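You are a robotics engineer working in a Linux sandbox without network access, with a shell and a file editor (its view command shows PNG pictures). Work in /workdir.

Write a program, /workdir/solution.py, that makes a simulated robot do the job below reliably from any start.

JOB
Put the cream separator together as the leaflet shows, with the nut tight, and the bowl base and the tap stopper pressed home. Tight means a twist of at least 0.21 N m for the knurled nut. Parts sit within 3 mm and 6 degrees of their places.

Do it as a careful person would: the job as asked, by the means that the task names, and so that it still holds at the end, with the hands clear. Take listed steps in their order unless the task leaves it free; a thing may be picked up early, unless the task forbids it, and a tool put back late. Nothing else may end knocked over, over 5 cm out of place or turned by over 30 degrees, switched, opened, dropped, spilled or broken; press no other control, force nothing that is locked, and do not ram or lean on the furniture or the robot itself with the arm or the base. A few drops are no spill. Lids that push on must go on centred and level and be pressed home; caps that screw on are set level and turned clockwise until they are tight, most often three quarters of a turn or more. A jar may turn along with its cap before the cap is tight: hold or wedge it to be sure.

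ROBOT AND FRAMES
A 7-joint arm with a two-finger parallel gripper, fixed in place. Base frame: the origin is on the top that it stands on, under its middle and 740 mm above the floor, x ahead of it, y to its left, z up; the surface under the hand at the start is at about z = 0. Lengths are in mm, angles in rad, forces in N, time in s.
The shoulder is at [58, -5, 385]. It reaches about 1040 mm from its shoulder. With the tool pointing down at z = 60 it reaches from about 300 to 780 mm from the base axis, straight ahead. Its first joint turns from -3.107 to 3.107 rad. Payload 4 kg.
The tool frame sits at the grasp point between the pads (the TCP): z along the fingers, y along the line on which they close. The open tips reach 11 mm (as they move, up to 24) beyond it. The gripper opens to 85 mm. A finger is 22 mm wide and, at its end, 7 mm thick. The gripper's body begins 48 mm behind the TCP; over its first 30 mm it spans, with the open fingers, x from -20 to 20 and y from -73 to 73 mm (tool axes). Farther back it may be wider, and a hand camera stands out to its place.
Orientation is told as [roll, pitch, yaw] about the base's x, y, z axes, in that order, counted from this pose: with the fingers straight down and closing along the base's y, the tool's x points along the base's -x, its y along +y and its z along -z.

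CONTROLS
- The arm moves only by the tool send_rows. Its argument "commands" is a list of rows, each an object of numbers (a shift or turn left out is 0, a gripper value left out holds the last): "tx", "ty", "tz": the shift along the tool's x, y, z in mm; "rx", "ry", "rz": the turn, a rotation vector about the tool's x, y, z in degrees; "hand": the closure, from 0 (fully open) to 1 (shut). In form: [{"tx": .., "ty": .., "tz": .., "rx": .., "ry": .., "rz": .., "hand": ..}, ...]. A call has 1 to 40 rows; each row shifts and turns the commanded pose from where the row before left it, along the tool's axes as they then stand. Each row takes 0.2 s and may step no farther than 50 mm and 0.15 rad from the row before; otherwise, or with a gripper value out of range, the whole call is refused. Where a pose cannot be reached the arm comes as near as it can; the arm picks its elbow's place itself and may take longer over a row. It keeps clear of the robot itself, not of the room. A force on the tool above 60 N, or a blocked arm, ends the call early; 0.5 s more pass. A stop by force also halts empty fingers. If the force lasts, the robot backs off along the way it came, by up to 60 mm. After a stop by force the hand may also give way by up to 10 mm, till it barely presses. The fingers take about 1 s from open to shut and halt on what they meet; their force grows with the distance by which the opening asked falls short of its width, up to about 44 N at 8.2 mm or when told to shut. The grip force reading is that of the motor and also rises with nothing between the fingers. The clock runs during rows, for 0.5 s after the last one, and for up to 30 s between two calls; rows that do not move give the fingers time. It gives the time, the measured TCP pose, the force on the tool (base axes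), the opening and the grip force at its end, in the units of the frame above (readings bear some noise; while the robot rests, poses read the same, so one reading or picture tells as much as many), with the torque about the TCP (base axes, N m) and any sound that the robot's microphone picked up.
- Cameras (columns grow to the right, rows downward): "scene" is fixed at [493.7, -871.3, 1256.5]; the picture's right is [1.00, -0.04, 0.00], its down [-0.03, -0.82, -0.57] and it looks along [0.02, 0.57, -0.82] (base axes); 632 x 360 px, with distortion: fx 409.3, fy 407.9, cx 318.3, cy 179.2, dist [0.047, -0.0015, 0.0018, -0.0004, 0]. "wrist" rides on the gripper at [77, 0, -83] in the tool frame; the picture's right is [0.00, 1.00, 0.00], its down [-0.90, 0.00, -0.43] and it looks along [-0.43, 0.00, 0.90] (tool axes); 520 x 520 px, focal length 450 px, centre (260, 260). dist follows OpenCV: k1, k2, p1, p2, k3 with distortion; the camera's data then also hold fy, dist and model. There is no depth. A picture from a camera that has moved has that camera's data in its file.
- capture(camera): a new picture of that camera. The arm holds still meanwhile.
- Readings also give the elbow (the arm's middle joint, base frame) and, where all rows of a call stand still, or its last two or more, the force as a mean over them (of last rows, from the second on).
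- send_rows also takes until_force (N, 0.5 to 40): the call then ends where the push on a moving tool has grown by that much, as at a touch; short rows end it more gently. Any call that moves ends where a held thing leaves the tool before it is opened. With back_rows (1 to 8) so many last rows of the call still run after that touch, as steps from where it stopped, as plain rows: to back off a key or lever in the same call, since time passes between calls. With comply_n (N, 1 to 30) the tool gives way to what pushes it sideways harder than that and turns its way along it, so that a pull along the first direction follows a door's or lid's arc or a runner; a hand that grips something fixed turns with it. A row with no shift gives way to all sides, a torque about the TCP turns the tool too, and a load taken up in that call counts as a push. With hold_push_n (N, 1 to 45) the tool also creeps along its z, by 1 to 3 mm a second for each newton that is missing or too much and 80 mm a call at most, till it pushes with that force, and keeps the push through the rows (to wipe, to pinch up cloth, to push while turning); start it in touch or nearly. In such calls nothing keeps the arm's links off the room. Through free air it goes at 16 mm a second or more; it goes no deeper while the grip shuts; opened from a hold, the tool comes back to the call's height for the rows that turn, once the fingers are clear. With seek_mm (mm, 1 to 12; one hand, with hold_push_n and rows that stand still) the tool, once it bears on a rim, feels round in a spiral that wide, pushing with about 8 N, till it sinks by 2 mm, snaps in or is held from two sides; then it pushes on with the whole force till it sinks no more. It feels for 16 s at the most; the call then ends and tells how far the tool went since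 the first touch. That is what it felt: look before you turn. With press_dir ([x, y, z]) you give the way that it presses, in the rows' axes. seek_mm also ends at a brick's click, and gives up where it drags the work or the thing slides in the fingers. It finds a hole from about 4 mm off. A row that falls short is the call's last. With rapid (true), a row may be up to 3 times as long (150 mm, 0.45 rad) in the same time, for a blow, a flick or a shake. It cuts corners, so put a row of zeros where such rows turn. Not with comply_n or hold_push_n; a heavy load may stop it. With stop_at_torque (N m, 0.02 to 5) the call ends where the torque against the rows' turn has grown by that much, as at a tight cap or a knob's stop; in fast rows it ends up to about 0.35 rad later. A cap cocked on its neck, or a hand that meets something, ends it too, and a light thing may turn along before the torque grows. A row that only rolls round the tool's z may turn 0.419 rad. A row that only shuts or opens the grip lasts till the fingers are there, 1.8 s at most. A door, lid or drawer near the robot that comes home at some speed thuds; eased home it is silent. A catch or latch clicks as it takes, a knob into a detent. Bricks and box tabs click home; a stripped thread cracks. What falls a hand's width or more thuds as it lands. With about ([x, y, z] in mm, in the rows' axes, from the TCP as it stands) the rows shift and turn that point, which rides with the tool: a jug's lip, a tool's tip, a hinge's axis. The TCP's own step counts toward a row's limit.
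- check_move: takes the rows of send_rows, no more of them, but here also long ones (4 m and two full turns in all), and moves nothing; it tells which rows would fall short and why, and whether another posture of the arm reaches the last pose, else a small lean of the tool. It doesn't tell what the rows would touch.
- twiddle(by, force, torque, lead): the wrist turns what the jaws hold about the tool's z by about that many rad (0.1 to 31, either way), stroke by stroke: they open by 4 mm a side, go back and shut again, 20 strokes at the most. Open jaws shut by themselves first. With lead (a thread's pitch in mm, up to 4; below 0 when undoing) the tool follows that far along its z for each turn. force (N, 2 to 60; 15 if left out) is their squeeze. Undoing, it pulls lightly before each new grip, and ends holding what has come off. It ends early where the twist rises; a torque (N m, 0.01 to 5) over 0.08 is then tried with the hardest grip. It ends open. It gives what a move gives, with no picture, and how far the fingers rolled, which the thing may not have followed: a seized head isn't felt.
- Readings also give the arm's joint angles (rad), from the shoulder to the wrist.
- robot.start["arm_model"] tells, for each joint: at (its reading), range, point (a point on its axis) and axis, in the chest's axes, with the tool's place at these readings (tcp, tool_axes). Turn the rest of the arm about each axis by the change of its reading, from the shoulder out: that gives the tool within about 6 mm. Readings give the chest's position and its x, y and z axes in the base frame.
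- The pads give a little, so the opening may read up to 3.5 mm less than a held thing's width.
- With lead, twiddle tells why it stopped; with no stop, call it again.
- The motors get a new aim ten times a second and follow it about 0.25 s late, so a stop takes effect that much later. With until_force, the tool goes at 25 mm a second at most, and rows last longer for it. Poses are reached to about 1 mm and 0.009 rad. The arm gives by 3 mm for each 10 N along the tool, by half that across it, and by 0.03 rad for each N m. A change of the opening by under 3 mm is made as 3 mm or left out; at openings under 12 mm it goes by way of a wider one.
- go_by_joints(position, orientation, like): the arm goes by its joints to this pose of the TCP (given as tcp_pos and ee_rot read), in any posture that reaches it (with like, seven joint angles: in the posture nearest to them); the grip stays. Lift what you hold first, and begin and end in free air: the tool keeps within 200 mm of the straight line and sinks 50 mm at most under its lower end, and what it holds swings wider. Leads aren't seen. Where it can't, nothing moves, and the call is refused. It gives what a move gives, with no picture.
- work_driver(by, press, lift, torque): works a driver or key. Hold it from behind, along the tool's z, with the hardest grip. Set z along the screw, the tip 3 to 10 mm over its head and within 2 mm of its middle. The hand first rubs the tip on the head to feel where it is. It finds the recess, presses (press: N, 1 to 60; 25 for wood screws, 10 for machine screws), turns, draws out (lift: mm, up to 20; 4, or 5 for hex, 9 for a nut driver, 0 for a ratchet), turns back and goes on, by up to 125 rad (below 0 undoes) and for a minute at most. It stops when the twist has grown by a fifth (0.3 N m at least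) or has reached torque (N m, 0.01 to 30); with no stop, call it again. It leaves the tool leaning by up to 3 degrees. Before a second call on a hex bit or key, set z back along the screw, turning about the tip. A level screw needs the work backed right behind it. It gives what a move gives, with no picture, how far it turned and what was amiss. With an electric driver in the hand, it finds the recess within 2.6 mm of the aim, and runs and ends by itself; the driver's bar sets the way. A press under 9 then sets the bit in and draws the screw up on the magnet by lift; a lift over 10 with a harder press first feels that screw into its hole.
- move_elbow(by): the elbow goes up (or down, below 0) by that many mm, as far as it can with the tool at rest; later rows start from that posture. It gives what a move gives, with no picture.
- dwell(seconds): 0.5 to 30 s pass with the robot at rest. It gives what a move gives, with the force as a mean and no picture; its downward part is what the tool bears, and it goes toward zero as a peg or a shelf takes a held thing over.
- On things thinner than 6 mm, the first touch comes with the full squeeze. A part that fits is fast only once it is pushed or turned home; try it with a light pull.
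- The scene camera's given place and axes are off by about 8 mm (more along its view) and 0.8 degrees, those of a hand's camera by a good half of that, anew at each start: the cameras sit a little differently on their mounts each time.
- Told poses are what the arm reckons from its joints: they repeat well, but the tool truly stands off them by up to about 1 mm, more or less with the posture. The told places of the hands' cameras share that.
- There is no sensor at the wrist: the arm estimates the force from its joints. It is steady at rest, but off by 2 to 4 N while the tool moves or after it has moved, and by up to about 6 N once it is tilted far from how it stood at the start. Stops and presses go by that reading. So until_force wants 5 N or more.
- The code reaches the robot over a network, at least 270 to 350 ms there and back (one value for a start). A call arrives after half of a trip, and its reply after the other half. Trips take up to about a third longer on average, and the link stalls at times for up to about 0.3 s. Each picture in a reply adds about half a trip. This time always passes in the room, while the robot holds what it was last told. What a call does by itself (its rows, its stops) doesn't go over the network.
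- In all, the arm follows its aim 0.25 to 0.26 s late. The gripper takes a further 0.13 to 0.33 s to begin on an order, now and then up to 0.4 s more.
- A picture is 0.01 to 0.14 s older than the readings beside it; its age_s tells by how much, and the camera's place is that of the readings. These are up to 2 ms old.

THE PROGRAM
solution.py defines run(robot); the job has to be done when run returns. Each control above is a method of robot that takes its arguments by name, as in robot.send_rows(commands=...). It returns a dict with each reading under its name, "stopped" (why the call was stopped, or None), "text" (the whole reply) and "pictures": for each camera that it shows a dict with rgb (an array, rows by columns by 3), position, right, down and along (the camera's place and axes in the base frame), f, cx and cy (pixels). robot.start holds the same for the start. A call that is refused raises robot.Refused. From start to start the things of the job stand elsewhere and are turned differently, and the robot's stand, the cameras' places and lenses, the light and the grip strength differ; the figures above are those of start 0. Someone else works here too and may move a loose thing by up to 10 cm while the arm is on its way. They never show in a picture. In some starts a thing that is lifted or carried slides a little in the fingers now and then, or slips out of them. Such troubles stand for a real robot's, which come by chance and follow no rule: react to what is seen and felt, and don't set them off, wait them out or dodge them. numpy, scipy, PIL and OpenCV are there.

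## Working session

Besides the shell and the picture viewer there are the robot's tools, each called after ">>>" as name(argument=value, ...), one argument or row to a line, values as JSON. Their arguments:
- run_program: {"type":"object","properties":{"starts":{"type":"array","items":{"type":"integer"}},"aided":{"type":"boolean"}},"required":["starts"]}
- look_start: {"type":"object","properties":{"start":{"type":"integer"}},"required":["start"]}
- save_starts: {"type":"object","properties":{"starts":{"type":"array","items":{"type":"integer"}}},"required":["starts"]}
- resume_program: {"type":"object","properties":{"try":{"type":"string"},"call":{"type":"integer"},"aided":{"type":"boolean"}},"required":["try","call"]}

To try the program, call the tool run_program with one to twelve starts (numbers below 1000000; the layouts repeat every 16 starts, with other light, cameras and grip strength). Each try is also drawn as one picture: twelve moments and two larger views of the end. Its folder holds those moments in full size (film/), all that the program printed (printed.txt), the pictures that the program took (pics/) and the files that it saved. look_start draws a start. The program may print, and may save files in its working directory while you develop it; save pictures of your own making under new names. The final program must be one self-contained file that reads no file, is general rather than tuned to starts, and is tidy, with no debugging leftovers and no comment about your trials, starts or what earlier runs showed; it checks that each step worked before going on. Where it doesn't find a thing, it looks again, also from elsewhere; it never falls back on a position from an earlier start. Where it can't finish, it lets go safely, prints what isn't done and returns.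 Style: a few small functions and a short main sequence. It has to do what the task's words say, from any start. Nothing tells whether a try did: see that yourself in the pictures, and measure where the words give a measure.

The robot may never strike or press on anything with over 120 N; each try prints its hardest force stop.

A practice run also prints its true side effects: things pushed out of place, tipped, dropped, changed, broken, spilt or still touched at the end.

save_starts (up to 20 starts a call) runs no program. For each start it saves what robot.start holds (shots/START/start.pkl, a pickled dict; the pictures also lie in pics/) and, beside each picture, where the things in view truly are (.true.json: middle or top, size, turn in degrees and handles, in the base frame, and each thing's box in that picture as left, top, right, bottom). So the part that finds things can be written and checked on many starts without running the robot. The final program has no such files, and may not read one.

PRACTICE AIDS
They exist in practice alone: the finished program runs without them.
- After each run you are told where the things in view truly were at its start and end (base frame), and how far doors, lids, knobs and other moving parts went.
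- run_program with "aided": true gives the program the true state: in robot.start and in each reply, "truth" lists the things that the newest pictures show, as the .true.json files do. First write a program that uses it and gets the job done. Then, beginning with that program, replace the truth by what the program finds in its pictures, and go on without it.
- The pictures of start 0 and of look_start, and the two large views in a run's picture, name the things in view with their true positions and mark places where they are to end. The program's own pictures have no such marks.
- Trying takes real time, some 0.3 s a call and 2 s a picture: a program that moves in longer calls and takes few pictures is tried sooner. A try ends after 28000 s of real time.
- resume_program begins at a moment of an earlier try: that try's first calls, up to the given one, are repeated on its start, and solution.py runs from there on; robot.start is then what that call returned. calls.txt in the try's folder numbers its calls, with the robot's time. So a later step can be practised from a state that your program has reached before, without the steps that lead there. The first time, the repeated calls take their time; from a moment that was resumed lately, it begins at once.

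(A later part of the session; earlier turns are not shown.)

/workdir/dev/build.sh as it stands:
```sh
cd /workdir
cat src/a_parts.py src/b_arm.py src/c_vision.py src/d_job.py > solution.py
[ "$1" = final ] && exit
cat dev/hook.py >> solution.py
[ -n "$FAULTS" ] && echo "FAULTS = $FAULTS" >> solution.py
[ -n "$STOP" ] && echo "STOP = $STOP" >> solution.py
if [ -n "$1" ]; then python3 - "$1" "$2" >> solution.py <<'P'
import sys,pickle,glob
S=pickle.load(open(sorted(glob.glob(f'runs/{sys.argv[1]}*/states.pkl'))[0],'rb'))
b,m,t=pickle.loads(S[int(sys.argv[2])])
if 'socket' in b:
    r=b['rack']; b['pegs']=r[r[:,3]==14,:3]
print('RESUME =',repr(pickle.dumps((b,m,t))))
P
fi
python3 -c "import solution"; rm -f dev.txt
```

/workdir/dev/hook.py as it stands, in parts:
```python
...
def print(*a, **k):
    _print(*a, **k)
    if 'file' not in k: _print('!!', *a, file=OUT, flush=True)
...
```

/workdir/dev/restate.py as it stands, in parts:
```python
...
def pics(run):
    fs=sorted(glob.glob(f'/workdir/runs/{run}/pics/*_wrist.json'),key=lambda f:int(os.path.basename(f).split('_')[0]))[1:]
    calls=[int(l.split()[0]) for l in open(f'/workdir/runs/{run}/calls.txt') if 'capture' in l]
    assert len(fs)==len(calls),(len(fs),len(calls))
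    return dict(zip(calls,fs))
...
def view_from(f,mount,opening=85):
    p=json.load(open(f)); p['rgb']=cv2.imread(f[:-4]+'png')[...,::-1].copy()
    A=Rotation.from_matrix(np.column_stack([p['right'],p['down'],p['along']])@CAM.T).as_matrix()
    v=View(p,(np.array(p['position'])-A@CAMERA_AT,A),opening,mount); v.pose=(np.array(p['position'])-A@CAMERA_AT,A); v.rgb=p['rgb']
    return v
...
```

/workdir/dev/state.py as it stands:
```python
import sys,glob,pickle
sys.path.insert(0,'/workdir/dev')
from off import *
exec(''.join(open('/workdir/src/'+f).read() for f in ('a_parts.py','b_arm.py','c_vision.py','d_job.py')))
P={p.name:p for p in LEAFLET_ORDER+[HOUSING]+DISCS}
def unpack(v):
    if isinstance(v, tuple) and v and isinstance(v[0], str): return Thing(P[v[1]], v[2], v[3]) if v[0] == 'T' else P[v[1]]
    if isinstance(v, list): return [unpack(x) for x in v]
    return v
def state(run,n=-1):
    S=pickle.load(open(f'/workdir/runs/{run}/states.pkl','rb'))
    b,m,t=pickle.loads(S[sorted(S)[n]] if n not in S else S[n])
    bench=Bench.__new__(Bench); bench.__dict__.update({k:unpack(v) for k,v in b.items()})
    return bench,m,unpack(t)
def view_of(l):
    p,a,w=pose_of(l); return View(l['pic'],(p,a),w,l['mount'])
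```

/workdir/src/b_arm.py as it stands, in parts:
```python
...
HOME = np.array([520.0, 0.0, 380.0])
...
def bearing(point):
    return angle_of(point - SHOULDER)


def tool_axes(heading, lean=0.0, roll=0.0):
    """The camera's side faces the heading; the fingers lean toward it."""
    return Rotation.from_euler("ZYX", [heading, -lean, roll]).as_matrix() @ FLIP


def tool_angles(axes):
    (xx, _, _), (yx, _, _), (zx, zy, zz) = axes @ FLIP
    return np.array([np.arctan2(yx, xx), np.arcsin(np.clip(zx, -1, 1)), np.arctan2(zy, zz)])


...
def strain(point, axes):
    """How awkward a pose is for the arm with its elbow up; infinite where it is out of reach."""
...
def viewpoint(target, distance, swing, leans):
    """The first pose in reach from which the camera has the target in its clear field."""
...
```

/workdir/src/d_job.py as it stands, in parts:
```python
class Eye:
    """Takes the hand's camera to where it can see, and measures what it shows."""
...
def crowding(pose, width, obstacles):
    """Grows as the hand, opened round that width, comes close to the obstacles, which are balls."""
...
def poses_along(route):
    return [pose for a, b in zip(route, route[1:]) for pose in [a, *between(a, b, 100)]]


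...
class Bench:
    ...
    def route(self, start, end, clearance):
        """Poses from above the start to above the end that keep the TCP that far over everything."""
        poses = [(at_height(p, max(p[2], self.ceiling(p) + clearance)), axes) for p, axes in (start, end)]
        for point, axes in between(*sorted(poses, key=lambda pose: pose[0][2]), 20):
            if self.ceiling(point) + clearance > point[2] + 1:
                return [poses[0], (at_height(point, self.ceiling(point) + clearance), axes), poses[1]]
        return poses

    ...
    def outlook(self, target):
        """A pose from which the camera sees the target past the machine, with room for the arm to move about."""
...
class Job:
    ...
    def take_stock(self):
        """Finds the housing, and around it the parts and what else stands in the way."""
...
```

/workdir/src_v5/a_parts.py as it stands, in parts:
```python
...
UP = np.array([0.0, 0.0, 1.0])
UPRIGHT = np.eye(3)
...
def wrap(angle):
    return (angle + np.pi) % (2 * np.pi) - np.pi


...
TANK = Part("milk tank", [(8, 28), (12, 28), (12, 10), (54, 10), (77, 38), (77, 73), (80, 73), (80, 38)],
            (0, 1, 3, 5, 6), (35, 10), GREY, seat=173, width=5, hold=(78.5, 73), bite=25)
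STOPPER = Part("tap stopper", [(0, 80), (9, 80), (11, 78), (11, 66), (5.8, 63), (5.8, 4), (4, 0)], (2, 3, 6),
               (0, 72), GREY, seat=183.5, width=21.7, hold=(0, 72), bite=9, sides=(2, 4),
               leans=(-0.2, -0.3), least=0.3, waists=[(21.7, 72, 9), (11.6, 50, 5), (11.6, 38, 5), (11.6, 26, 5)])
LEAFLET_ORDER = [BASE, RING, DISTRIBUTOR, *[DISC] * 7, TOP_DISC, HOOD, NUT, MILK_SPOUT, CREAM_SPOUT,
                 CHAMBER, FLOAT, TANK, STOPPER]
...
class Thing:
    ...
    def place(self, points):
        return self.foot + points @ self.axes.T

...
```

>>> resume_program(
  try="056_start78",
  call=512,
  aided=false,
)

```text
start 78: the program ran to its end; ended at 1408 s after 178 calls; force stops 0; side effects: none; picture: runs/060_start78/film.png
truly, at the start (base frame, mm): sealing ring middle [274.0, -448.0, 20.0], turned 45.0 degrees; milk distributor middle [593.0, -115.0, 28.0], turned 154.0 degrees; bowl disc middle [333.0, -396.0, 27.0], turned 45.0 degrees; bowl disc middle [388.0, -340.0, 27.0], turned 45.0 degrees; bowl disc middle [443.0, -285.0, 27.0], turned 45.0 degrees; bowl disc middle [498.0, -230.0, 27.0], turned 45.0 degrees; bowl disc middle [279.0, -342.0, 27.0], turned 45.0 degrees; bowl disc middle [334.0, -287.0, 27.0], turned 45.0 degrees; bowl disc middle [389.0, -231.0, 27.0], turned 45.0 degrees; top disc middle [444.0, -176.0, 31.0], turned 45.0 degrees; bowl hood middle [764.0, 72.0, 34.0], turned 49.0 degrees; milk spout middle [595.0, 137.0, 21.0], turned -122.0 degrees; cream spout middle [772.0, 307.0, 23.0], turned 144.0 degrees; float chamber middle [338.0, -106.0, 19.0], turned 45.0 degrees; float middle [900.0, 152.0, 12.0], turned -56.0 degrees; milk tank middle [157.0, -213.0, 37.0],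 turned 46.0 degrees
truly, at the end (base frame, mm): milk spout middle [470.0, -17.0, 92.0], turned 168.0 degrees; cream spout middle [503.0, 25.0, 128.0], turned -60.0 degrees; float chamber middle [478.0, 10.0, 162.0], turned 44.0 degrees; milk tank middle [477.0, 10.0, 210.0], turned 42.0 degrees; tap stopper middle [477.0, 10.0, 223.0], turned 158.0 degrees; cream separator leaflet middle [347.0, 284.0, 133.0], turned 52.0 degrees
tap stopper: dev drop
```

```bash
cd /workdir; cat runs/060_start78/dev.txt | cut -c1-220 | tail -n +8
```

```text
loose 1/1  stopper[ 240 -125    5]/85
  [18] #57 askew q=0.75/0.76 d=[1.3 7.7 1.1] turn=[ 0.6 -0.  -1.7] at=[ 243.3 -116.7    7.1] 
  [19] #60 loose q=0.73/0.73 d=[ 0.3 -0.3 -0. ] turn=[0.1 0.  0.1] at=[ 243.5 -117.     7.1] 
  picked cost=2.1 swing=-0.83 lean=-0.30 side=1 hold=72 w=21.6
  [20] #68 held q=0.70/0.70 d=[ 0.6 -0.5 -0. ] turn=[-0.6 -0.5 -0. ] at=[479.4   8.7 266.1] 
!! tap stopper: dev drop
    #74 go_b [[520.0, 0.0, 380.0], [0, 0, 3.141592653589793], [0, 0.3, 0, 1.6, 0, 1.25, 0]] p=[520.3, -0.5, 379.8] F=[1.3, 0.4, -0.3] w=51.2   [0.063, 0.382, 0.101, 1.466, -0.042, 1.295, 0.044] None
  [22] #80 seated NONE q=0.12/0.14 d=[11.8 10.6 -5.1] turn=[-2.4  2.   0. ] at=[486.9  17.6 179.5] 
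  [24] #85 seated NONE q=0.12/0.14 d=[-2.5  5.9 -2.4] turn=[-4.2 -0.2  0. ] at=[475.3  10.5 182.3] 
  [30] #101 askew q=0.66/0.66 d=[-3.9  1.5  1.3] turn=[ 0.3 -0.1  3.2] at=[514.3  29.6 190.8] 
  [31] #104 loose q=0.69/0.69 d=[ 0.4  0.1 -0. ] turn=[-0.   0.3 -0.1] at=[514.7  29.6 190.3] 
  picked cost=14.5 swing=-0.01 lean=-0.20 side=1 hold=72 w=21.6 goal=[ 591.7 -116.4    8.5] tilt=1.49 fall=-0
  [32] #111 held q=0.73/0.76 d=[ 1.1  0.1 -0. ] turn=[-0.6  0.8  0.5] at=[ 560.2 -139.9  274.5] 
    #113 send [7] p=[613.3, -100.5, 31.0] F=[0.3, 0.7, 0.9] w=21.6    stopped in row 28: force
  lowered ok swing=-2.37 lean=-0.22 dz=2.6 miss=[-0.3  0.5]
loose 1/1  stopper[ 552 -137    5]/85
  [46] #149 askew q=0.33/0.66 d=[4.2 2.9 1.1] turn=[-0.3 -0.2  4.2] at=[ 558.5 -138.9    6.4] 
  [47] #153 loose q=0.72/0.72 d=[-0.   0.7  0. ] turn=[-0.2  0.3  0.1] at=[ 558.6 -138.4    6.8] 
  picked cost=2.9 swing=0.87 lean=-0.30 side=1 hold=72 w=21.6
  [48] #160 held q=0.65/0.68 d=[ 0.9 -0.7 -0. ] turn=[-0.2  0.4 -0. ] at=[478.2   7.9 266.2] 
    #163 send [7] p=[477.2, -5.2, 265.6] F=[0.7, 1.3, -0.1] w=21.6    stopped in row 9: force
  lowered ok swing=1.68 lean=1.20 dz=1.6 miss=[-0.5  0.1]
  [50] #170 seated q=0.57/0.57 d=[-0.7 -0.2  0.2] turn=[-0.1 -0.2 -0. ] at=[477.2   9.6 184.8] 
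    #174 send [40] p=[478.6, 9.2, 287.5] F=[1.5, -0.4, 0.7] w=0.0 snap   stopped in row 7: force
end #178 t=1408.1 real=330 cpu=43
```

```bash
cd /workdir && cat > tmp/b.py <<'E'
import sys; sys.path.insert(0,'/workdir/dev')
from state import *
np.set_printoptions(precision=1,suppress=True)
for run in [f'053_start{s}' for s in range(61,73)]+['056_start73','056_start78']:
    b,m,t=state(run,-1); tank=b.stack[-1]
    v=viewpoint(tank.place(UP * TANK.height), 220, 0, (-0.2, 0, 0.2))
    R=b.route((HOME,tool_axes(0)),v,45)
    b0,_,_=state(run,0); st=[x for x in b0.loose if x.part is STOPPER][0]; b.loose=[]
    o=b.outlook(st.middle); a=tool_angles(o[1]); R2=b.route((HOME,tool_axes(0)),o,45)
    print(run,tank.part.name,R[-1][0],'leaf',round(max(crowding(p,60,b.leaflet) for p in poses_along(R)),2),'strain',round(max(strain(*p) for p in poses_along(R)),2),'| stopper',st.middle,'swing',round(wrap(a[0]-bearing(st.middle)),1),'lean',round(a[1],1),round(max(crowding(p,60,b.leaflet) for p in poses_along(R2)),2),round(max(strain(*p) for p in poses_along(R2)),2))
E
python3 tmp/b.py; bash dev/build.sh; rm -rf src_v6; cp -r src src_v6
```

```text
053_start61 milk tank [531.4  49.4 360.3] leaf 0.0 strain 0.07 | stopper [ 210.3 -354.3    8.4] swing 0.0 lean 0.0 0.0 0.0
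053_start62 milk tank [496.3  11.6 359.6] leaf 0.0 strain 0.0 | stopper [ 184.  -381.1    8.4] swing 0.0 lean 0.0 0.0 0.0
053_start63 milk tank [530.9  48.3 359.4] leaf 0.0 strain 0.07 | stopper [ 158.2 -249.     8.4] swing 0.0 lean -0.3 0.0 0.0
053_start64 milk tank [531.4  47.8 359.1] leaf 0.0 strain 0.07 | stopper [ 209.8 -289.     8.4] swing 0.0 lean -0.3 0.0 0.0
053_start65 milk tank [530.8  48.4 359.3] leaf 0.0 strain 0.07 | stopper [ 126.2 -252.3    8.4] swing 0.0 lean -0.3 0.0 0.0
053_start66 milk tank [340.5 411.7 359.3] leaf 0.0 strain 0.16 | stopper [306.9 -88.6   8.4] swing 0.0 lean -0.3 0.0 0.0
053_start67 milk tank [533.1  48.9 359.6] leaf 0.0 strain 0.08 | stopper [ 207.2 -319.6    8.4] swing 0.0 lean -0.3 0.0 0.0
053_start68 milk tank [531.   48.6 359.6] leaf 0.0 strain 0.07 | stopper [ 216.4 -361.1    8.4] swing 0.0 lean 0.0 0.0 0.0
053_start69 milk tank [531.4  49.6 359.2] leaf 0.0 strain 0.07 | stopper [ 521.1 -294.8    8.4] swing 0.0 lean 0.3 0.0 0.0
053_start70 milk tank [530.4  47.3 359.2] leaf 0.0 strain 0.06 | stopper [ 165.7 -305.6    8.4] swing 0.0 lean -0.3 0.0 0.0
053_start71 milk tank [531.4  47.9 359.5] leaf 0.0 strain 0.07 | stopper [ 265.8 -391.8    8.4] swing -1.0 lean 0.3 0.0 0.12
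053_start72 milk tank [531.9  49.3 359.7] leaf 0.0 strain 0.07 | stopper [325.  -87.1   8.4] swing 0.0 lean 0.0 0.0 0.0
056_start73 milk tank [530.1  49.2 361. ] leaf 0.0 strain 0.07 | stopper [ 173.8 -325.6    8.4] swing 0.0 lean -0.3 0.0 0.0
056_start78 milk tank [496.1  10.3 360.6] leaf 0.0 strain 0.0 | stopper [ 186.1 -377.1    8.4] swing 0.0 lean 0.0 0.0 0.0
```

>>> run_program(
  starts=[85,86,87,88,89,90,91,92,93,94,95,96],
  aided=false,
)

```text
start 85: the program ran to its end; ended at 1311 s after 585 calls; force stops 0; side effects: none; picture: runs/061_start85/film.png
truly, at the start (base frame, mm): sealing ring middle [322.0, -406.0, 20.0], turned 45.0 degrees; milk distributor middle [607.0, -45.0, 28.0], turned 57.0 degrees; bowl disc middle [381.0, -355.0, 27.0], turned 45.0 degrees; bowl disc middle [436.0, -300.0, 27.0], turned 45.0 degrees; bowl disc middle [491.0, -244.0, 27.0], turned 45.0 degrees; bowl disc middle [546.0, -189.0, 27.0], turned 45.0 degrees; bowl disc middle [327.0, -301.0, 27.0], turned 45.0 degrees; bowl disc middle [382.0, -246.0, 27.0], turned 45.0 degrees; bowl disc middle [437.0, -191.0, 27.0], turned 45.0 degrees; top disc middle [492.0, -136.0, 31.0], turned 45.0 degrees; bowl hood middle [853.0, 114.0, 34.0], turned 31.0 degrees; milk spout middle [666.0, 166.0, 21.0], turned 51.0 degrees; cream spout middle [769.0, 283.0, 23.0], turned -124.0 degrees; float chamber middle [377.0, -67.0, 19.0], turned -23.0 degrees; float middle [939.0, 184.0, 12.0], turned 120.0 degrees; milk tank middle [229.0, -168.0, 37.0], turned 43.0 degrees
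truly, at the end (base frame, mm): milk spout middle [506.0, 18.0, 92.0], turned 167.0 degrees; cream spout middle [539.0, 61.0, 128.0], turned -60.0 degrees; float chamber middle [513.0, 47.0, 162.0], turned -9.0 degrees; milk tank middle [514.0, 47.0, 210.0], turned 43.0 degrees; tap stopper middle [514.0, 47.0, 223.0], turned 99.0 degrees; cream separator leaflet middle [396.0, 270.0, 133.0], turned 54.0 degrees

start 86: the program ran to its end; ended at 1020 s after 515 calls; force stops 0; side effects: none; picture: runs/061_start86/film.png
truly, at the start (base frame, mm): sealing ring middle [303.0, -408.0, 20.0], turned 44.0 degrees; milk distributor middle [404.0, 123.0, 28.0], turned -153.0 degrees; bowl disc middle [362.0, -357.0, 27.0], turned 44.0 degrees; bowl disc middle [417.0, -303.0, 27.0], turned 44.0 degrees; bowl disc middle [473.0, -248.0, 27.0], turned 44.0 degrees; bowl disc middle [529.0, -194.0, 27.0], turned 44.0 degrees; bowl disc middle [309.0, -303.0, 27.0], turned 44.0 degrees; bowl disc middle [364.0, -249.0, 27.0], turned 44.0 degrees; bowl disc middle [420.0, -194.0, 27.0], turned 44.0 degrees; top disc middle [476.0, -139.0, 31.0], turned 44.0 degrees; bowl hood middle [760.0, 116.0, 34.0], turned -90.0 degrees; milk spout middle [554.0, 236.0, 21.0], turned -142.0 degrees; cream spout middle [816.0, 346.0, 23.0], turned 10.0 degrees; float chamber middle [342.0, -32.0, 19.0], turned 44.0 degrees; float middle [840.0, 53.0, 12.0], turned -151.0 degrees; milk tank middle [220.0, -149.0, 37.0], turned 43.0 degrees
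truly, at the end (base frame, mm): milk spout middle [505.0, 18.0, 92.0], turned 165.0 degrees; cream spout middle [538.0, 61.0, 128.0], turned -60.0 degrees; float chamber middle [513.0, 46.0, 162.0], turned 30.0 degrees; milk tank middle [513.0, 46.0, 210.0], turned -3.0 degrees; tap stopper middle [513.0, 46.0, 223.0], turned 95.0 degrees

start 87: the program ran to its end; ended at 1249 s after 562 calls; force stops 0; side effects: none; picture: runs/061_start87/film.png
truly, at the start (base frame, mm): sealing ring middle [339.0, -425.0, 20.0], turned 46.0 degrees; milk distributor middle [608.0, 3.0, 28.0], turned -140.0 degrees; bowl disc middle [396.0, -372.0, 27.0], turned 46.0 degrees; bowl disc middle [450.0, -316.0, 27.0], turned 46.0 degrees; bowl disc middle [504.0, -259.0, 27.0], turned 46.0 degrees; bowl disc middle [558.0, -203.0, 27.0], turned 46.0 degrees; bowl disc middle [341.0, -320.0, 27.0], turned 46.0 degrees; bowl disc middle [395.0, -263.0, 27.0], turned 46.0 degrees; bowl disc middle [449.0, -207.0, 27.0], turned 46.0 degrees; top disc middle [503.0, -150.0, 31.0], turned 46.0 degrees; bowl hood middle [761.0, 34.0, 34.0], turned -11.0 degrees; milk spout middle [613.0, 196.0, 21.0], turned 32.0 degrees; cream spout middle [670.0, 377.0, 23.0], turned 56.0 degrees; float chamber middle [408.0, -43.0, 19.0], turned -6.0 degrees; float middle [841.0, 239.0, 12.0], turned 39.0 degrees; milk tank middle [236.0, -164.0, 37.0], turned 79.0 degrees
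truly, at the end (base frame, mm): milk spout middle [505.0, 18.0, 92.0], turned 165.0 degrees; cream spout middle [538.0, 62.0, 128.0], turned -60.0 degrees; float chamber middle [512.0, 48.0, 162.0], turned 10.0 degrees; milk tank middle [512.0, 50.0, 210.0], turned 80.0 degrees; tap stopper middle [512.0, 50.0, 223.0], turned 106.0 degrees; cream separator leaflet middle [316.0, 240.0, 133.0], turned 48.0 degrees
tap stopper: it is out of reach

start 88: the program ran to its end; ended at 1074 s after 532 calls; force stops 0; side effects: none; picture: runs/061_start88/film.png
truly, at the start (base frame, mm): sealing ring middle [322.0, -429.0, 20.0], turned 44.0 degrees; milk distributor middle [597.0, -42.0, 28.0], turned 152.0 degrees; bowl disc middle [382.0, -379.0, 27.0], turned 44.0 degrees; bowl disc middle [438.0, -324.0, 27.0], turned 44.0 degrees; bowl disc middle [494.0, -270.0, 27.0], turned 44.0 degrees; bowl disc middle [550.0, -216.0, 27.0], turned 44.0 degrees; bowl disc middle [329.0, -324.0, 27.0], turned 44.0 degrees; bowl disc middle [385.0, -270.0, 27.0], turned 44.0 degrees; bowl disc middle [441.0, -215.0, 27.0], turned 44.0 degrees; top disc middle [497.0, -161.0, 31.0], turned 44.0 degrees; bowl hood middle [823.0, 123.0, 34.0], turned -161.0 degrees; milk spout middle [635.0, 138.0, 21.0], turned 46.0 degrees; cream spout middle [732.0, 415.0, 23.0], turned -85.0 degrees; float chamber middle [414.0, -28.0, 19.0], turned -131.0 degrees; float middle [771.0, 212.0, 12.0], turned -112.0 degrees; milk tank middle [199.0, -163.0, 37.0], turned 41.0 degrees
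truly, at the end (base frame, mm): milk spout middle [506.0, 18.0, 92.0], turned 164.0 degrees; cream spout middle [538.0, 61.0, 128.0], turned -59.0 degrees; float chamber middle [513.0, 45.0, 162.0], turned -117.0 degrees; milk tank middle [513.0, 44.0, 210.0], turned 55.0 degrees; tap stopper middle [513.0, 44.0, 223.0], turned 113.0 degrees; cream separator leaflet middle [410.0, 235.0, 133.0], turned 42.0 degrees

start 89: the program ran to its end; ended at 1312 s after 623 calls; force stops 0; side effects: none; picture: runs/061_start89/film.png
truly, at the start (base frame, mm): sealing ring middle [328.0, -419.0, 20.0], turned 44.0 degrees; milk distributor middle [684.0, -30.0, 28.0], turned -157.0 degrees; bowl disc middle [387.0, -368.0, 27.0], turned 44.0 degrees; bowl disc middle [443.0, -314.0, 27.0], turned 44.0 degrees; bowl disc middle [499.0, -259.0, 27.0], turned 44.0 degrees; bowl disc middle [555.0, -205.0, 27.0], turned 44.0 degrees; bowl disc middle [334.0, -314.0, 27.0], turned 44.0 degrees; bowl disc middle [390.0, -259.0, 27.0], turned 44.0 degrees; bowl disc middle [446.0, -205.0, 27.0], turned 44.0 degrees; top disc middle [502.0, -151.0, 31.0], turned 44.0 degrees; bowl hood middle [749.0, 42.0, 34.0], turned 46.0 degrees; milk spout middle [578.0, 173.0, 21.0], turned 38.0 degrees; cream spout middle [724.0, 274.0, 23.0], turned 44.0 degrees; float chamber middle [393.0, 0.0, 19.0], turned 116.0 degrees; float middle [888.0, 300.0, 12.0], turned -56.0 degrees; milk tank middle [229.0, -144.0, 37.0], turned 35.0 degrees
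truly, at the end (base frame, mm): milk spout middle [505.0, 17.0, 92.0], turned 164.0 degrees; cream spout middle [539.0, 59.0, 128.0], turned -61.0 degrees; float chamber middle [513.0, 45.0, 162.0], turned -141.0 degrees; milk tank middle [513.0, 45.0, 210.0], turned 9.0 degrees; tap stopper middle [513.0, 45.0, 223.0], turned 96.0 degrees; cream separator leaflet middle [290.0, 227.0, 133.0], turned 46.0 degrees
bowl hood: the fingers missed it

start 90: the program ran to its end; ended at 1310 s after 619 calls; force stops 0; side effects: none; picture: runs/061_start90/film.png
truly, at the start (base frame, mm): sealing ring middle [320.0, -416.0, 20.0], turned 46.0 degrees; milk distributor middle [596.0, -80.0, 28.0], turned 66.0 degrees; bowl disc middle [378.0, -363.0, 27.0], turned 46.0 degrees; bowl disc middle [432.0, -307.0, 27.0], turned 46.0 degrees; bowl disc middle [485.0, -250.0, 27.0], turned 46.0 degrees; bowl disc middle [539.0, -194.0, 27.0], turned 46.0 degrees; bowl disc middle [323.0, -311.0, 27.0], turned 46.0 degrees; bowl disc middle [377.0, -254.0, 27.0], turned 46.0 degrees; bowl disc middle [430.0, -198.0, 27.0], turned 46.0 degrees; top disc middle [484.0, -142.0, 31.0], turned 46.0 degrees; bowl hood middle [836.0, 124.0, 34.0], turned 36.0 degrees; milk spout middle [666.0, 179.0, 21.0], turned 57.0 degrees; cream spout middle [798.0, 326.0, 23.0], turned 106.0 degrees; float chamber middle [397.0, -13.0, 19.0], turned 177.0 degrees; float middle [915.0, 199.0, 12.0], turned -83.0 degrees; milk tank middle [231.0, -164.0, 37.0], turned 48.0 degrees
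truly, at the end (base frame, mm): milk spout middle [506.0, 18.0, 92.0], turned 166.0 degrees; cream spout middle [538.0, 61.0, 128.0], turned -60.0 degrees; float chamber middle [512.0, 47.0, 162.0], turned 117.0 degrees; milk tank middle [513.0, 46.0, 210.0], turned 155.0 degrees; tap stopper middle [513.0, 46.0, 223.0], turned 62.0 degrees; cream separator leaflet middle [304.0, 257.0, 133.0], turned 47.0 degrees
bowl hood: it slipped out of the fingers
bowl hood: it slipped out of the fingers

start 91: the program ran to its end; ended at 1116 s after 548 calls; force stops 1, the hardest at 60 N; side effects: none; picture: runs/061_start91/film.png
truly, at the start (base frame, mm): sealing ring middle [358.0, -406.0, 20.0], turned 47.0 degrees; milk distributor middle [458.0, -44.0, 28.0], turned 104.0 degrees; bowl disc middle [415.0, -353.0, 27.0], turned 47.0 degrees; bowl disc middle [468.0, -297.0, 27.0], turned 47.0 degrees; bowl disc middle [522.0, -240.0, 27.0], turned 47.0 degrees; bowl disc middle [576.0, -183.0, 27.0], turned 47.0 degrees; bowl disc middle [360.0, -301.0, 27.0], turned 47.0 degrees; bowl disc middle [413.0, -244.0, 27.0], turned 47.0 degrees; bowl disc middle [467.0, -188.0, 27.0], turned 47.0 degrees; top disc middle [520.0, -131.0, 31.0], turned 47.0 degrees; bowl hood middle [802.0, 95.0, 34.0], turned 40.0 degrees; milk spout middle [661.0, 156.0, 21.0], turned -50.0 degrees; cream spout middle [782.0, 325.0, 23.0], turned -128.0 degrees; float chamber middle [333.0, -2.0, 19.0], turned -42.0 degrees; float middle [890.0, 224.0, 12.0], turned -102.0 degrees; milk tank middle [207.0, -173.0, 37.0], turned 47.0 degrees
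truly, at the end (base frame, mm): milk spout middle [504.0, 19.0, 92.0], turned 163.0 degrees; cream spout middle [537.0, 61.0, 128.0], turned -60.0 degrees; float chamber middle [513.0, 47.0, 162.0], turned -73.0 degrees; milk tank middle [514.0, 47.0, 210.0], turned 36.0 degrees; tap stopper middle [514.0, 47.0, 223.0], turned -105.0 degrees; cream separator leaflet middle [265.0, 229.0, 133.0], turned 46.0 degrees

start 92: the program ran to its end; ended at 1110 s after 510 calls; force stops 0; side effects: none; picture: runs/061_start92/film.png
truly, at the start (base frame, mm): sealing ring middle [319.0, -391.0, 20.0], turned 43.0 degrees; milk distributor middle [558.0, -57.0, 28.0], turned -58.0 degrees; bowl disc middle [380.0, -342.0, 27.0], turned 43.0 degrees; bowl disc middle [437.0, -290.0, 27.0], turned 43.0 degrees; bowl disc middle [495.0, -237.0, 27.0], turned 43.0 degrees; bowl disc middle [552.0, -184.0, 27.0], turned 43.0 degrees; bowl disc middle [328.0, -286.0, 27.0], turned 43.0 degrees; bowl disc middle [386.0, -234.0, 27.0], turned 43.0 degrees; bowl disc middle [443.0, -181.0, 27.0], turned 43.0 degrees; top disc middle [501.0, -128.0, 31.0], turned 43.0 degrees; bowl hood middle [759.0, 83.0, 34.0], turned 36.0 degrees; milk spout middle [600.0, 198.0, 21.0], turned -139.0 degrees; cream spout middle [790.0, 333.0, 23.0], turned 33.0 degrees; float chamber middle [382.0, 12.0, 19.0], turned -141.0 degrees; float middle [875.0, 180.0, 12.0], turned 108.0 degrees; milk tank middle [247.0, -157.0, 37.0], turned 43.0 degrees
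truly, at the end (base frame, mm): milk spout middle [505.0, 18.0, 92.0], turned 164.0 degrees; cream spout middle [537.0, 61.0, 128.0], turned -60.0 degrees; float chamber middle [513.0, 46.0, 162.0], turned -124.0 degrees; milk tank middle [514.0, 46.0, 210.0], turned 44.0 degrees; tap stopper middle [514.0, 46.0, 223.0], turned -89.0 degrees; cream separator leaflet middle [319.0, 243.0, 133.0], turned 42.0 degrees

start 93: the program did not end by itself; ended at 75 s after 44 calls; force stops 0; side effects: none; picture: runs/061_start93/film.png
truly, at the start (base frame, mm): sealing ring middle [311.0, -415.0, 20.0], turned 47.0 degrees; milk distributor middle [601.0, -9.0, 28.0], turned 39.0 degrees; bowl disc middle [368.0, -362.0, 27.0], turned 47.0 degrees; bowl disc middle [422.0, -305.0, 27.0], turned 47.0 degrees; bowl disc middle [475.0, -248.0, 27.0], turned 47.0 degrees; bowl disc middle [529.0, -191.0, 27.0], turned 47.0 degrees; bowl disc middle [313.0, -310.0, 27.0], turned 47.0 degrees; bowl disc middle [366.0, -253.0, 27.0], turned 47.0 degrees; bowl disc middle [420.0, -196.0, 27.0], turned 47.0 degrees; top disc middle [473.0, -139.0, 31.0], turned 47.0 degrees; bowl hood middle [818.0, 141.0, 34.0], turned -44.0 degrees; milk spout middle [565.0, 189.0, 21.0], turned 31.0 degrees; cream spout middle [716.0, 369.0, 23.0], turned -136.0 degrees; float chamber middle [389.0, 32.0, 19.0], turned -113.0 degrees; float middle [915.0, 185.0, 12.0], turned -72.0 degrees; milk tank middle [243.0, -153.0, 37.0], turned 63.0 degrees
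truly, at the end (base frame, mm): sealing ring middle [311.0, -415.0, 20.0], turned 47.0 degrees; milk distributor middle [601.0, -9.0, 28.0], turned 39.0 degrees; bowl disc middle [368.0, -362.0, 27.0], turned 47.0 degrees; bowl disc middle [422.0, -305.0, 27.0], turned 47.0 degrees; bowl disc middle [475.0, -248.0, 27.0], turned 47.0 degrees; bowl disc middle [529.0, -191.0, 27.0], turned 47.0 degrees; bowl disc middle [313.0, -310.0, 27.0], turned 47.0 degrees; bowl disc middle [366.0, -253.0, 27.0], turned 47.0 degrees; bowl disc middle [420.0, -196.0, 27.0], turned 47.0 degrees; top disc middle [473.0, -139.0, 31.0], turned 47.0 degrees; bowl hood middle [818.0, 141.0, 34.0], turned -44.0 degrees; milk spout middle [565.0, 189.0, 21.0], turned 31.0 degrees; cream spout middle [716.0, 369.0, 23.0], turned -136.0 degrees; float chamber middle [389.0, 32.0, 19.0], turned -113.0 degrees; float middle [915.0, 185.0, 12.0], turned -72.0 degrees; milk tank middle [243.0, -153.0, 37.0], turned 63.0 degrees

start 94: the program ran to its end; ended at 1300 s after 624 calls; force stops 0; side effects: none; picture: runs/061_start94/film.png
truly, at the start (base frame, mm): sealing ring middle [274.0, -448.0, 20.0], turned 45.0 degrees; milk distributor middle [593.0, -115.0, 28.0], turned 154.0 degrees; bowl disc middle [333.0, -396.0, 27.0], turned 45.0 degrees; bowl disc middle [388.0, -340.0, 27.0], turned 45.0 degrees; bowl disc middle [443.0, -285.0, 27.0], turned 45.0 degrees; bowl disc middle [498.0, -230.0, 27.0], turned 45.0 degrees; bowl disc middle [279.0, -342.0, 27.0], turned 45.0 degrees; bowl disc middle [334.0, -287.0, 27.0], turned 45.0 degrees; bowl disc middle [389.0, -231.0, 27.0], turned 45.0 degrees; top disc middle [444.0, -176.0, 31.0], turned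 45.0 degrees; bowl hood middle [764.0, 72.0, 34.0], turned 49.0 degrees; milk spout middle [595.0, 137.0, 21.0], turned -122.0 degrees; cream spout middle [772.0, 307.0, 23.0], turned 144.0 degrees; float chamber middle [338.0, -106.0, 19.0], turned 45.0 degrees; float middle [900.0, 152.0, 12.0], turned -56.0 degrees; milk tank middle [157.0, -213.0, 37.0], turned 46.0 degrees
truly, at the end (base frame, mm): milk spout middle [470.0, -17.0, 92.0], turned 165.0 degrees; cream spout middle [502.0, 26.0, 128.0], turned -59.0 degrees; float chamber middle [478.0, 11.0, 162.0], turned 45.0 degrees; milk tank middle [479.0, 12.0, 210.0], turned 43.0 degrees; tap stopper middle [479.0, 12.0, 223.0], turned 111.0 degrees; cream separator leaflet middle [347.0, 284.0, 133.0], turned 52.0 degrees
tap stopper: it is not where it was

start 95: the program ran to its end; ended at 1241 s after 593 calls; force stops 0; side effects: none; picture: runs/061_start95/film.png
truly, at the start (base frame, mm): sealing ring middle [335.0, -394.0, 20.0], turned 47.0 degrees; milk distributor middle [622.0, -69.0, 28.0], turned -124.0 degrees; bowl disc middle [392.0, -341.0, 27.0], turned 47.0 degrees; bowl disc middle [446.0, -284.0, 27.0], turned 47.0 degrees; bowl disc middle [499.0, -227.0, 27.0], turned 47.0 degrees; bowl disc middle [553.0, -171.0, 27.0], turned 47.0 degrees; bowl disc middle [337.0, -288.0, 27.0], turned 47.0 degrees; bowl disc middle [391.0, -232.0, 27.0], turned 47.0 degrees; bowl disc middle [444.0, -175.0, 27.0], turned 47.0 degrees; top disc middle [498.0, -118.0, 31.0], turned 47.0 degrees; bowl hood middle [840.0, 145.0, 34.0], turned 45.0 degrees; milk spout middle [557.0, 176.0, 21.0], turned 135.0 degrees; cream spout middle [707.0, 366.0, 23.0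], turned 154.0 degrees; float chamber middle [383.0, 65.0, 19.0], turned -127.0 degrees; float middle [901.0, 215.0, 12.0], turned 131.0 degrees; milk tank middle [245.0, -109.0, 37.0], turned 51.0 degrees
truly, at the end (base frame, mm): milk spout middle [504.0, 19.0, 92.0], turned 163.0 degrees; cream spout middle [538.0, 61.0, 128.0], turned -60.0 degrees; float chamber middle [514.0, 48.0, 162.0], turned -126.0 degrees; milk tank middle [515.0, 48.0, 210.0], turned 123.0 degrees; tap stopper middle [515.0, 48.0, 223.0], turned 103.0 degrees; cream separator leaflet middle [282.0, 228.0, 133.0], turned 46.0 degrees
cream spout: it slipped out of the fingers

start 96: the program ran to its end; ended at 1144 s after 512 calls; force stops 1, the hardest at 60 N; side effects: none; picture: runs/061_start96/film.png
truly, at the start (base frame, mm): sealing ring middle [333.0, -416.0, 20.0], turned 48.0 degrees; milk distributor middle [424.0, 105.0, 28.0], turned 39.0 degrees; bowl disc middle [389.0, -361.0, 27.0], turned 48.0 degrees; bowl disc middle [441.0, -303.0, 27.0], turned 48.0 degrees; bowl disc middle [493.0, -245.0, 27.0], turned 48.0 degrees; bowl disc middle [546.0, -187.0, 27.0], turned 48.0 degrees; bowl disc middle [333.0, -311.0, 27.0], turned 48.0 degrees; bowl disc middle [385.0, -253.0, 27.0], turned 48.0 degrees; bowl disc middle [437.0, -195.0, 27.0], turned 48.0 degrees; top disc middle [489.0, -137.0, 31.0], turned 48.0 degrees; bowl hood middle [584.0, -52.0, 34.0], turned 51.0 degrees; milk spout middle [567.0, 176.0, 21.0], turned -72.0 degrees; cream spout middle [765.0, 391.0, 23.0], turned 140.0 degrees; float chamber middle [381.0, -66.0, 19.0], turned 47.0 degrees; float middle [901.0, 200.0, 12.0], turned 141.0 degrees; milk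 tank middle [244.0, -152.0, 37.0], turned 47.0 degrees
truly, at the end (base frame, mm): milk spout middle [505.0, 18.0, 92.0], turned 164.0 degrees; cream spout middle [537.0, 62.0, 128.0], turned -58.0 degrees; float chamber middle [513.0, 46.0, 162.0], turned 61.0 degrees; milk tank middle [513.0, 47.0, 210.0], turned 151.0 degrees; tap stopper middle [513.0, 47.0, 223.0], turned -102.0 degrees; cream separator leaflet middle [290.0, 208.0, 133.0], turned 45.0 degrees
```

```bash
cd /workdir; ls runs/061_start93; cat runs/061_start93/printed.txt | tail -30; cat runs/061_start93/dev.txt | cut -c1-250; tail -5 runs/061_start93/calls.txt
```

```text
calls.txt
dev.txt
film
film.png
pics
printed.txt
solution.py
40 69.0 s capture
41 71.2 s send_rows
42 71.4 s capture
43 74.4 s send_rows
44 74.7 s capture
```

```bash
cd /workdir && head -3 runs/061_start87/dev.txt | cut -c1-200; sed -n '/== milk spout/,$p' runs/061_start87/dev.txt | cut -c1-200
```

```text
loose 19/19 ilk tank[ 236 -164    0] lk spout[628 171   0] am spout[693 360   0]  chamber[408 -43   0] owl base[684 -98   0] owl hood[761  34   0] tributor[608   3   0] owl disc[ 395 -263   20] owl di
housing [512.4  46.   -0.2] front -45 mount [ 3.  -2.5  0.1  2.3  1.   0.8]
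== bowl base #44 t=79.7 real=353 cpu=48
== milk spout #373 t=827.2 real=1857 cpu=70
  [74] #376 loose q=0.95/0.95 d=[-0.3 -0.4 -0. ] turn=[ 0.  0. -0.] at=[627.7 170.7  -0.2] 
  picked cost=7.8 swing=-1.31 lean=0.45 side=1 hold=41.5 w=5.6
  [75] #383 held q=0.59/0.70 d=[0.8 0.  0. ] turn=[0. 0. 0.] at=[513.5  45.8 166.6] 
    #386 send [7] p=[563.6, 26.4, 118.6] F=[-2.9, -1.6, 1.1] w=5.6    stopped in row 11: force
  lowered ok swing=1.26 lean=0.45 dz=0.5 miss=[0.3 0.4]
  [77] #395 seated q=0.81/0.81 d=[-0.3  0.2 -0.5] turn=[ 0.4 -0.1  0. ] at=[512.3  46.5  70.3] 
== cream spout #395 t=883.0 real=1949 cpu=72
  [78] #399 loose q=0.72/0.72 d=[-0.1  0.2 -0. ] turn=[ 0.   0.  -0.6] at=[693.3 360.7  -0. ] 
  picked cost=0.2 swing=1.34 lean=0.00 side=-1 hold=45 w=4.8
  [79] #407 held q=0.39/0.63 d=[-0.1  0.3  1.8] turn=[ 0.4 -0.6 -0.6] at=[512.3  47.2 166.9] 
    #409 send [7] p=[520.7, 100.9, 152.0] F=[-2.4, -0.2, 1.5] w=4.8    stopped in row 7: force
  lowered ok swing=-0.38 lean=-0.00 dz=1.9 miss=[-0.  1.]
  [81] #416 seated q=0.93/0.94 d=[-0.8  0.1 -0.4] turn=[ 0.1  0.  -0.6] at=[511.6  46.1 105. ] 
== float chamber #416 t=928.1 real=2001 cpu=74
  [82] #419 loose q=0.85/0.85 d=[ 0.1 -0.4 -0. ] turn=[ 0.  0. -0.] at=[408.  -43.   -0.1] 
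  picked cost=0.1 swing=-0.11 lean=0.00 side=1 hold=37 w=4.0
  [83] #426 held q=0.54/0.54 d=[-0.2 -1.3 -0. ] turn=[-0. -0. -0.] at=[512.7  45.  166.5] 
    #428 send [7] p=[515.4, -6.9, 184.5] F=[-1.2, -0.9, 1.6] w=4.0    stopped in row 3: force
  lowered ok swing=0.04 lean=0.00 dz=0.2 miss=[1.  0.8]
  [85] #435 seated q=0.78/0.79 d=[ 0.   0.3 -0.2] turn=[0.1 0.3 0. ] at=[512.2  46.3 142.6] 
== float #435 t=968.2 real=2050 cpu=76
  [86] #439 loose q=0.88/0.88 d=[ 0.1 -0.3 -0. ] turn=[-0. -0.  0.] at=[840.8 239.   -0. ] 
  picked cost=1.4 swing=-0.01 lean=0.45 side=1 hold=23 w=14.0
  [87] #447 held q=0.66/0.73 d=[-0.3  0.9 -0. ] turn=[-0.  0.  0.] at=[511.5  46.7 200.8] 
    #449 send [7] p=[504.7, 45.8, 193.1] F=[-2.5, -0.7, 1.6] w=14.0    stopped in row 6: force
  lowered ok swing=-0.08 lean=0.46 dz=0.3 miss=[0.6 0.5]
  [89] #456 seated q=0.64/0.70 d=[ 0.1 -0.8 -0.4] turn=[ 1.8  2.5 -0. ] at=[511.3  46.2 152.5] 
== milk tank #456 t=1010.8 real=2098 cpu=77
  [90] #460 loose q=0.89/0.89 d=[ 0.3  0.  -0. ] turn=[-0. -0. -0.] at=[ 236.4 -164.5    0. ] 
  picked cost=0.1 swing=0.77 lean=0.00 side=1 hold=73 w=2.9
  [91] #468 held q=0.70/0.75 d=[-2.  -1.8 -0.1] turn=[-0.1 -0.  -0. ] at=[510.9  43.4 190.8] 
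    #470 send [7] p=[516.1, -31.2, 245.4] F=[-2.2, -0.7, -1.4] w=2.9    stopped in row 3: force
  lowered ok swing=0.09 lean=0.00 dz=0.2 miss=[ 0.2 -0.3]
  [93] #477 seated q=0.94/0.94 d=[ 0.1 -0.7  0.1] turn=[ 0.  -0.2  0. ] at=[512.7  45.4 172.9] 
== tap stopper #477 t=1055.0 real=2148 cpu=79
  [96] #485 askew q=0.24/0.33 d=[-2.3  1.8 -7.5] turn=[ 2.8  2.9 -3.1] at=[835.9 510.6   2.8] 
!! tap stopper: it is out of reach
  [98] #494 seated NONE q=0.12/0.15 d=[14.6 10.1 -2.5] turn=[-2.4  4.   0. ] at=[522.3  52.5 181.1] 
  [100] #499 seated NONE q=0.11/0.13 d=[ 1.9 -6.7  5.5] turn=[4.5 0.2 0. ] at=[514.3  44.4 189.1] 
loose 1/1  stopper[ 250 -355    5]/85
  [114] #532 askew q=0.61/0.61 d=[-0.   7.6  7.6] turn=[-0.1 -0.1 -0.7] at=[ 250.7 -347.2   12.7] 
  [115] #536 loose q=0.66/0.66 d=[-0.1  0.4 -0. ] turn=[ 0.2  0.1 -0.1] at=[ 250.8 -346.8   12.9] 
  picked cost=4.0 swing=-0.10 lean=-0.30 side=1 hold=72 w=21.6
  [116] #544 held q=0.57/0.59 d=[-1.6 -1.  -0. ] turn=[ 0.3 -0.8  0. ] at=[513.3  45.8 264.9] 
    #547 send [7] p=[506.8, 61.8, 262.6] F=[-0.5, 0.3, -1.4] w=21.6 snap   stopped in row 9: force
  lowered ok swing=-1.27 lean=1.19 dz=-0.2 miss=[-0.7  0.1]
  [118] #554 seated q=0.56/0.56 d=[-0.4  1.6 -1.2] turn=[ 0.  -0.1 -0. ] at=[512.4  47.  182.1] 
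    #558 send [40] p=[513.2, 47.5, 287.0] F=[-1.2, 0.0, 2.6] w=0.0    stopped in row 7: force
end #562 t=1249.2 real=2362 cpu=100
```

```bash
cd /workdir && free -m | head -2; cat > tmp/c.py <<'E'
import sys,resource; sys.path.insert(0,'/workdir/dev')
from restate import *
import restate, state as st
run=sys.argv[1]
it=iter(pics(run).values())
class A:
    is_wound=False; aim=(0*UP,UPRIGHT); load=None; opening=85
    def __getattr__(s,k): return lambda *a,**k: True
def rss(): return resource.getrusage(0).ru_maxrss//1024
def timed(n):
    f=getattr(st,n)
    def g(*a,**k):
        t=time.time(); r=f(*a,**k)
        if n=='find_standing': r=list(r)
        print(n,a[0][0].name if n=='find_standing' else '',round(time.time()-t,1),'s',rss(),'MB',flush=True); return r
    setattr(st,n,g)
for n in ('calibrate','find_standing','dark_rods','find_stopper','find_leaflet','find_things'): timed(n)
job=Job.__new__(Job); job.arm=A(); job.eye=Eye(None,job.arm); job.todo=list(LEAFLET_ORDER)
job.eye.look=lambda: view_from(next(it),job.eye.mount)
job.take_stock(); b=job.bench
print(run,b.housing.foot,job.eye.mount,len(b.loose),[t.middle for t in b.loose if t.part is STOPPER])
E
timeout 500 python3 tmp/c.py 061_start93; for s in 85 86 87 88 89 90 91 92 94 95 96; do grep -m1 "== bowl base" runs/061_start$s/dev.txt; done; ls -la --time-style=full-iso runs/061_start93 runs/061_start93/pics | tail -8
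```

```text
               total        used        free      shared  buff/cache   available
Mem:            3984         304        3755          13          97        3680
calibrate  1.0 s 273 MB
calibrate  1.1 s 335 MB
find_standing milk tank 2.3 s 336 MB
find_standing milk spout 2.2 s 340 MB
find_standing cream spout 0.4 s 340 MB
find_standing float chamber 2.5 s 340 MB
find_standing bowl base 2.0 s 342 MB
find_standing bowl hood 2.0 s 342 MB
find_standing milk distributor 0.3 s 342 MB
find_standing bowl disc 9.1 s 342 MB
find_standing float 0.7 s 342 MB
find_standing knurled nut 1.7 s 342 MB
dark_rods  5.1 s 342 MB
find_stopper  5.4 s 342 MB
find_standing sealing ring 3.0 s 342 MB
find_things  32.3 s 342 MB
find_leaflet  0.2 s 342 MB
061_start93 [513.06  46.89  -0.44] [-1.02  1.39 -4.85 -0.    0.    0.  ] 19 [array([ 207.9 , -356.2 ,    8.44])]
== bowl base #46 t=83.5 real=355 cpu=47
== bowl base #46 t=76.0 real=331 cpu=44
== bowl base #44 t=79.7 real=353 cpu=48
== bowl base #44 t=77.3 real=362 cpu=50
== bowl base #44 t=77.0 real=348 cpu=48
== bowl base #47 t=85.1 real=336 cpu=41
== bowl base #46 t=77.7 real=335 cpu=44
== bowl base #44 t=79.0 real=318 cpu=42
== bowl base #45 t=86.0 real=361 cpu=48
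== bowl base #44 t=76.1 real=357 cpu=50
== bowl base #44 t=79.3 real=347 cpu=43
-rw-r--r-- 1 agent agent    200 1970-01-01 00:00:00.000000000 +0000 047_wrist.json
-rw-r--r-- 1 agent agent 370908 1970-01-01 00:00:00.000000000 +0000 047_wrist.png
-rw-r--r-- 1 agent agent    198 1970-01-01 00:00:00.000000000 +0000 049_wrist.json
-rw-r--r-- 1 agent agent 346845 1970-01-01 00:00:00.000000000 +0000 049_wrist.png
-rw-r--r-- 1 agent agent    195 1970-01-01 00:00:00.000000000 +0000 052_wrist.json
-rw-r--r-- 1 agent agent 347826 1970-01-01 00:00:00.000000000 +0000 052_wrist.png
-rw-r--r-- 1 agent agent    198 1970-01-01 00:00:00.000000000 +0000 054_wrist.json
-rw-r--r-- 1 agent agent 333476 1970-01-01 00:00:00.000000000 +0000 054_wrist.png
```

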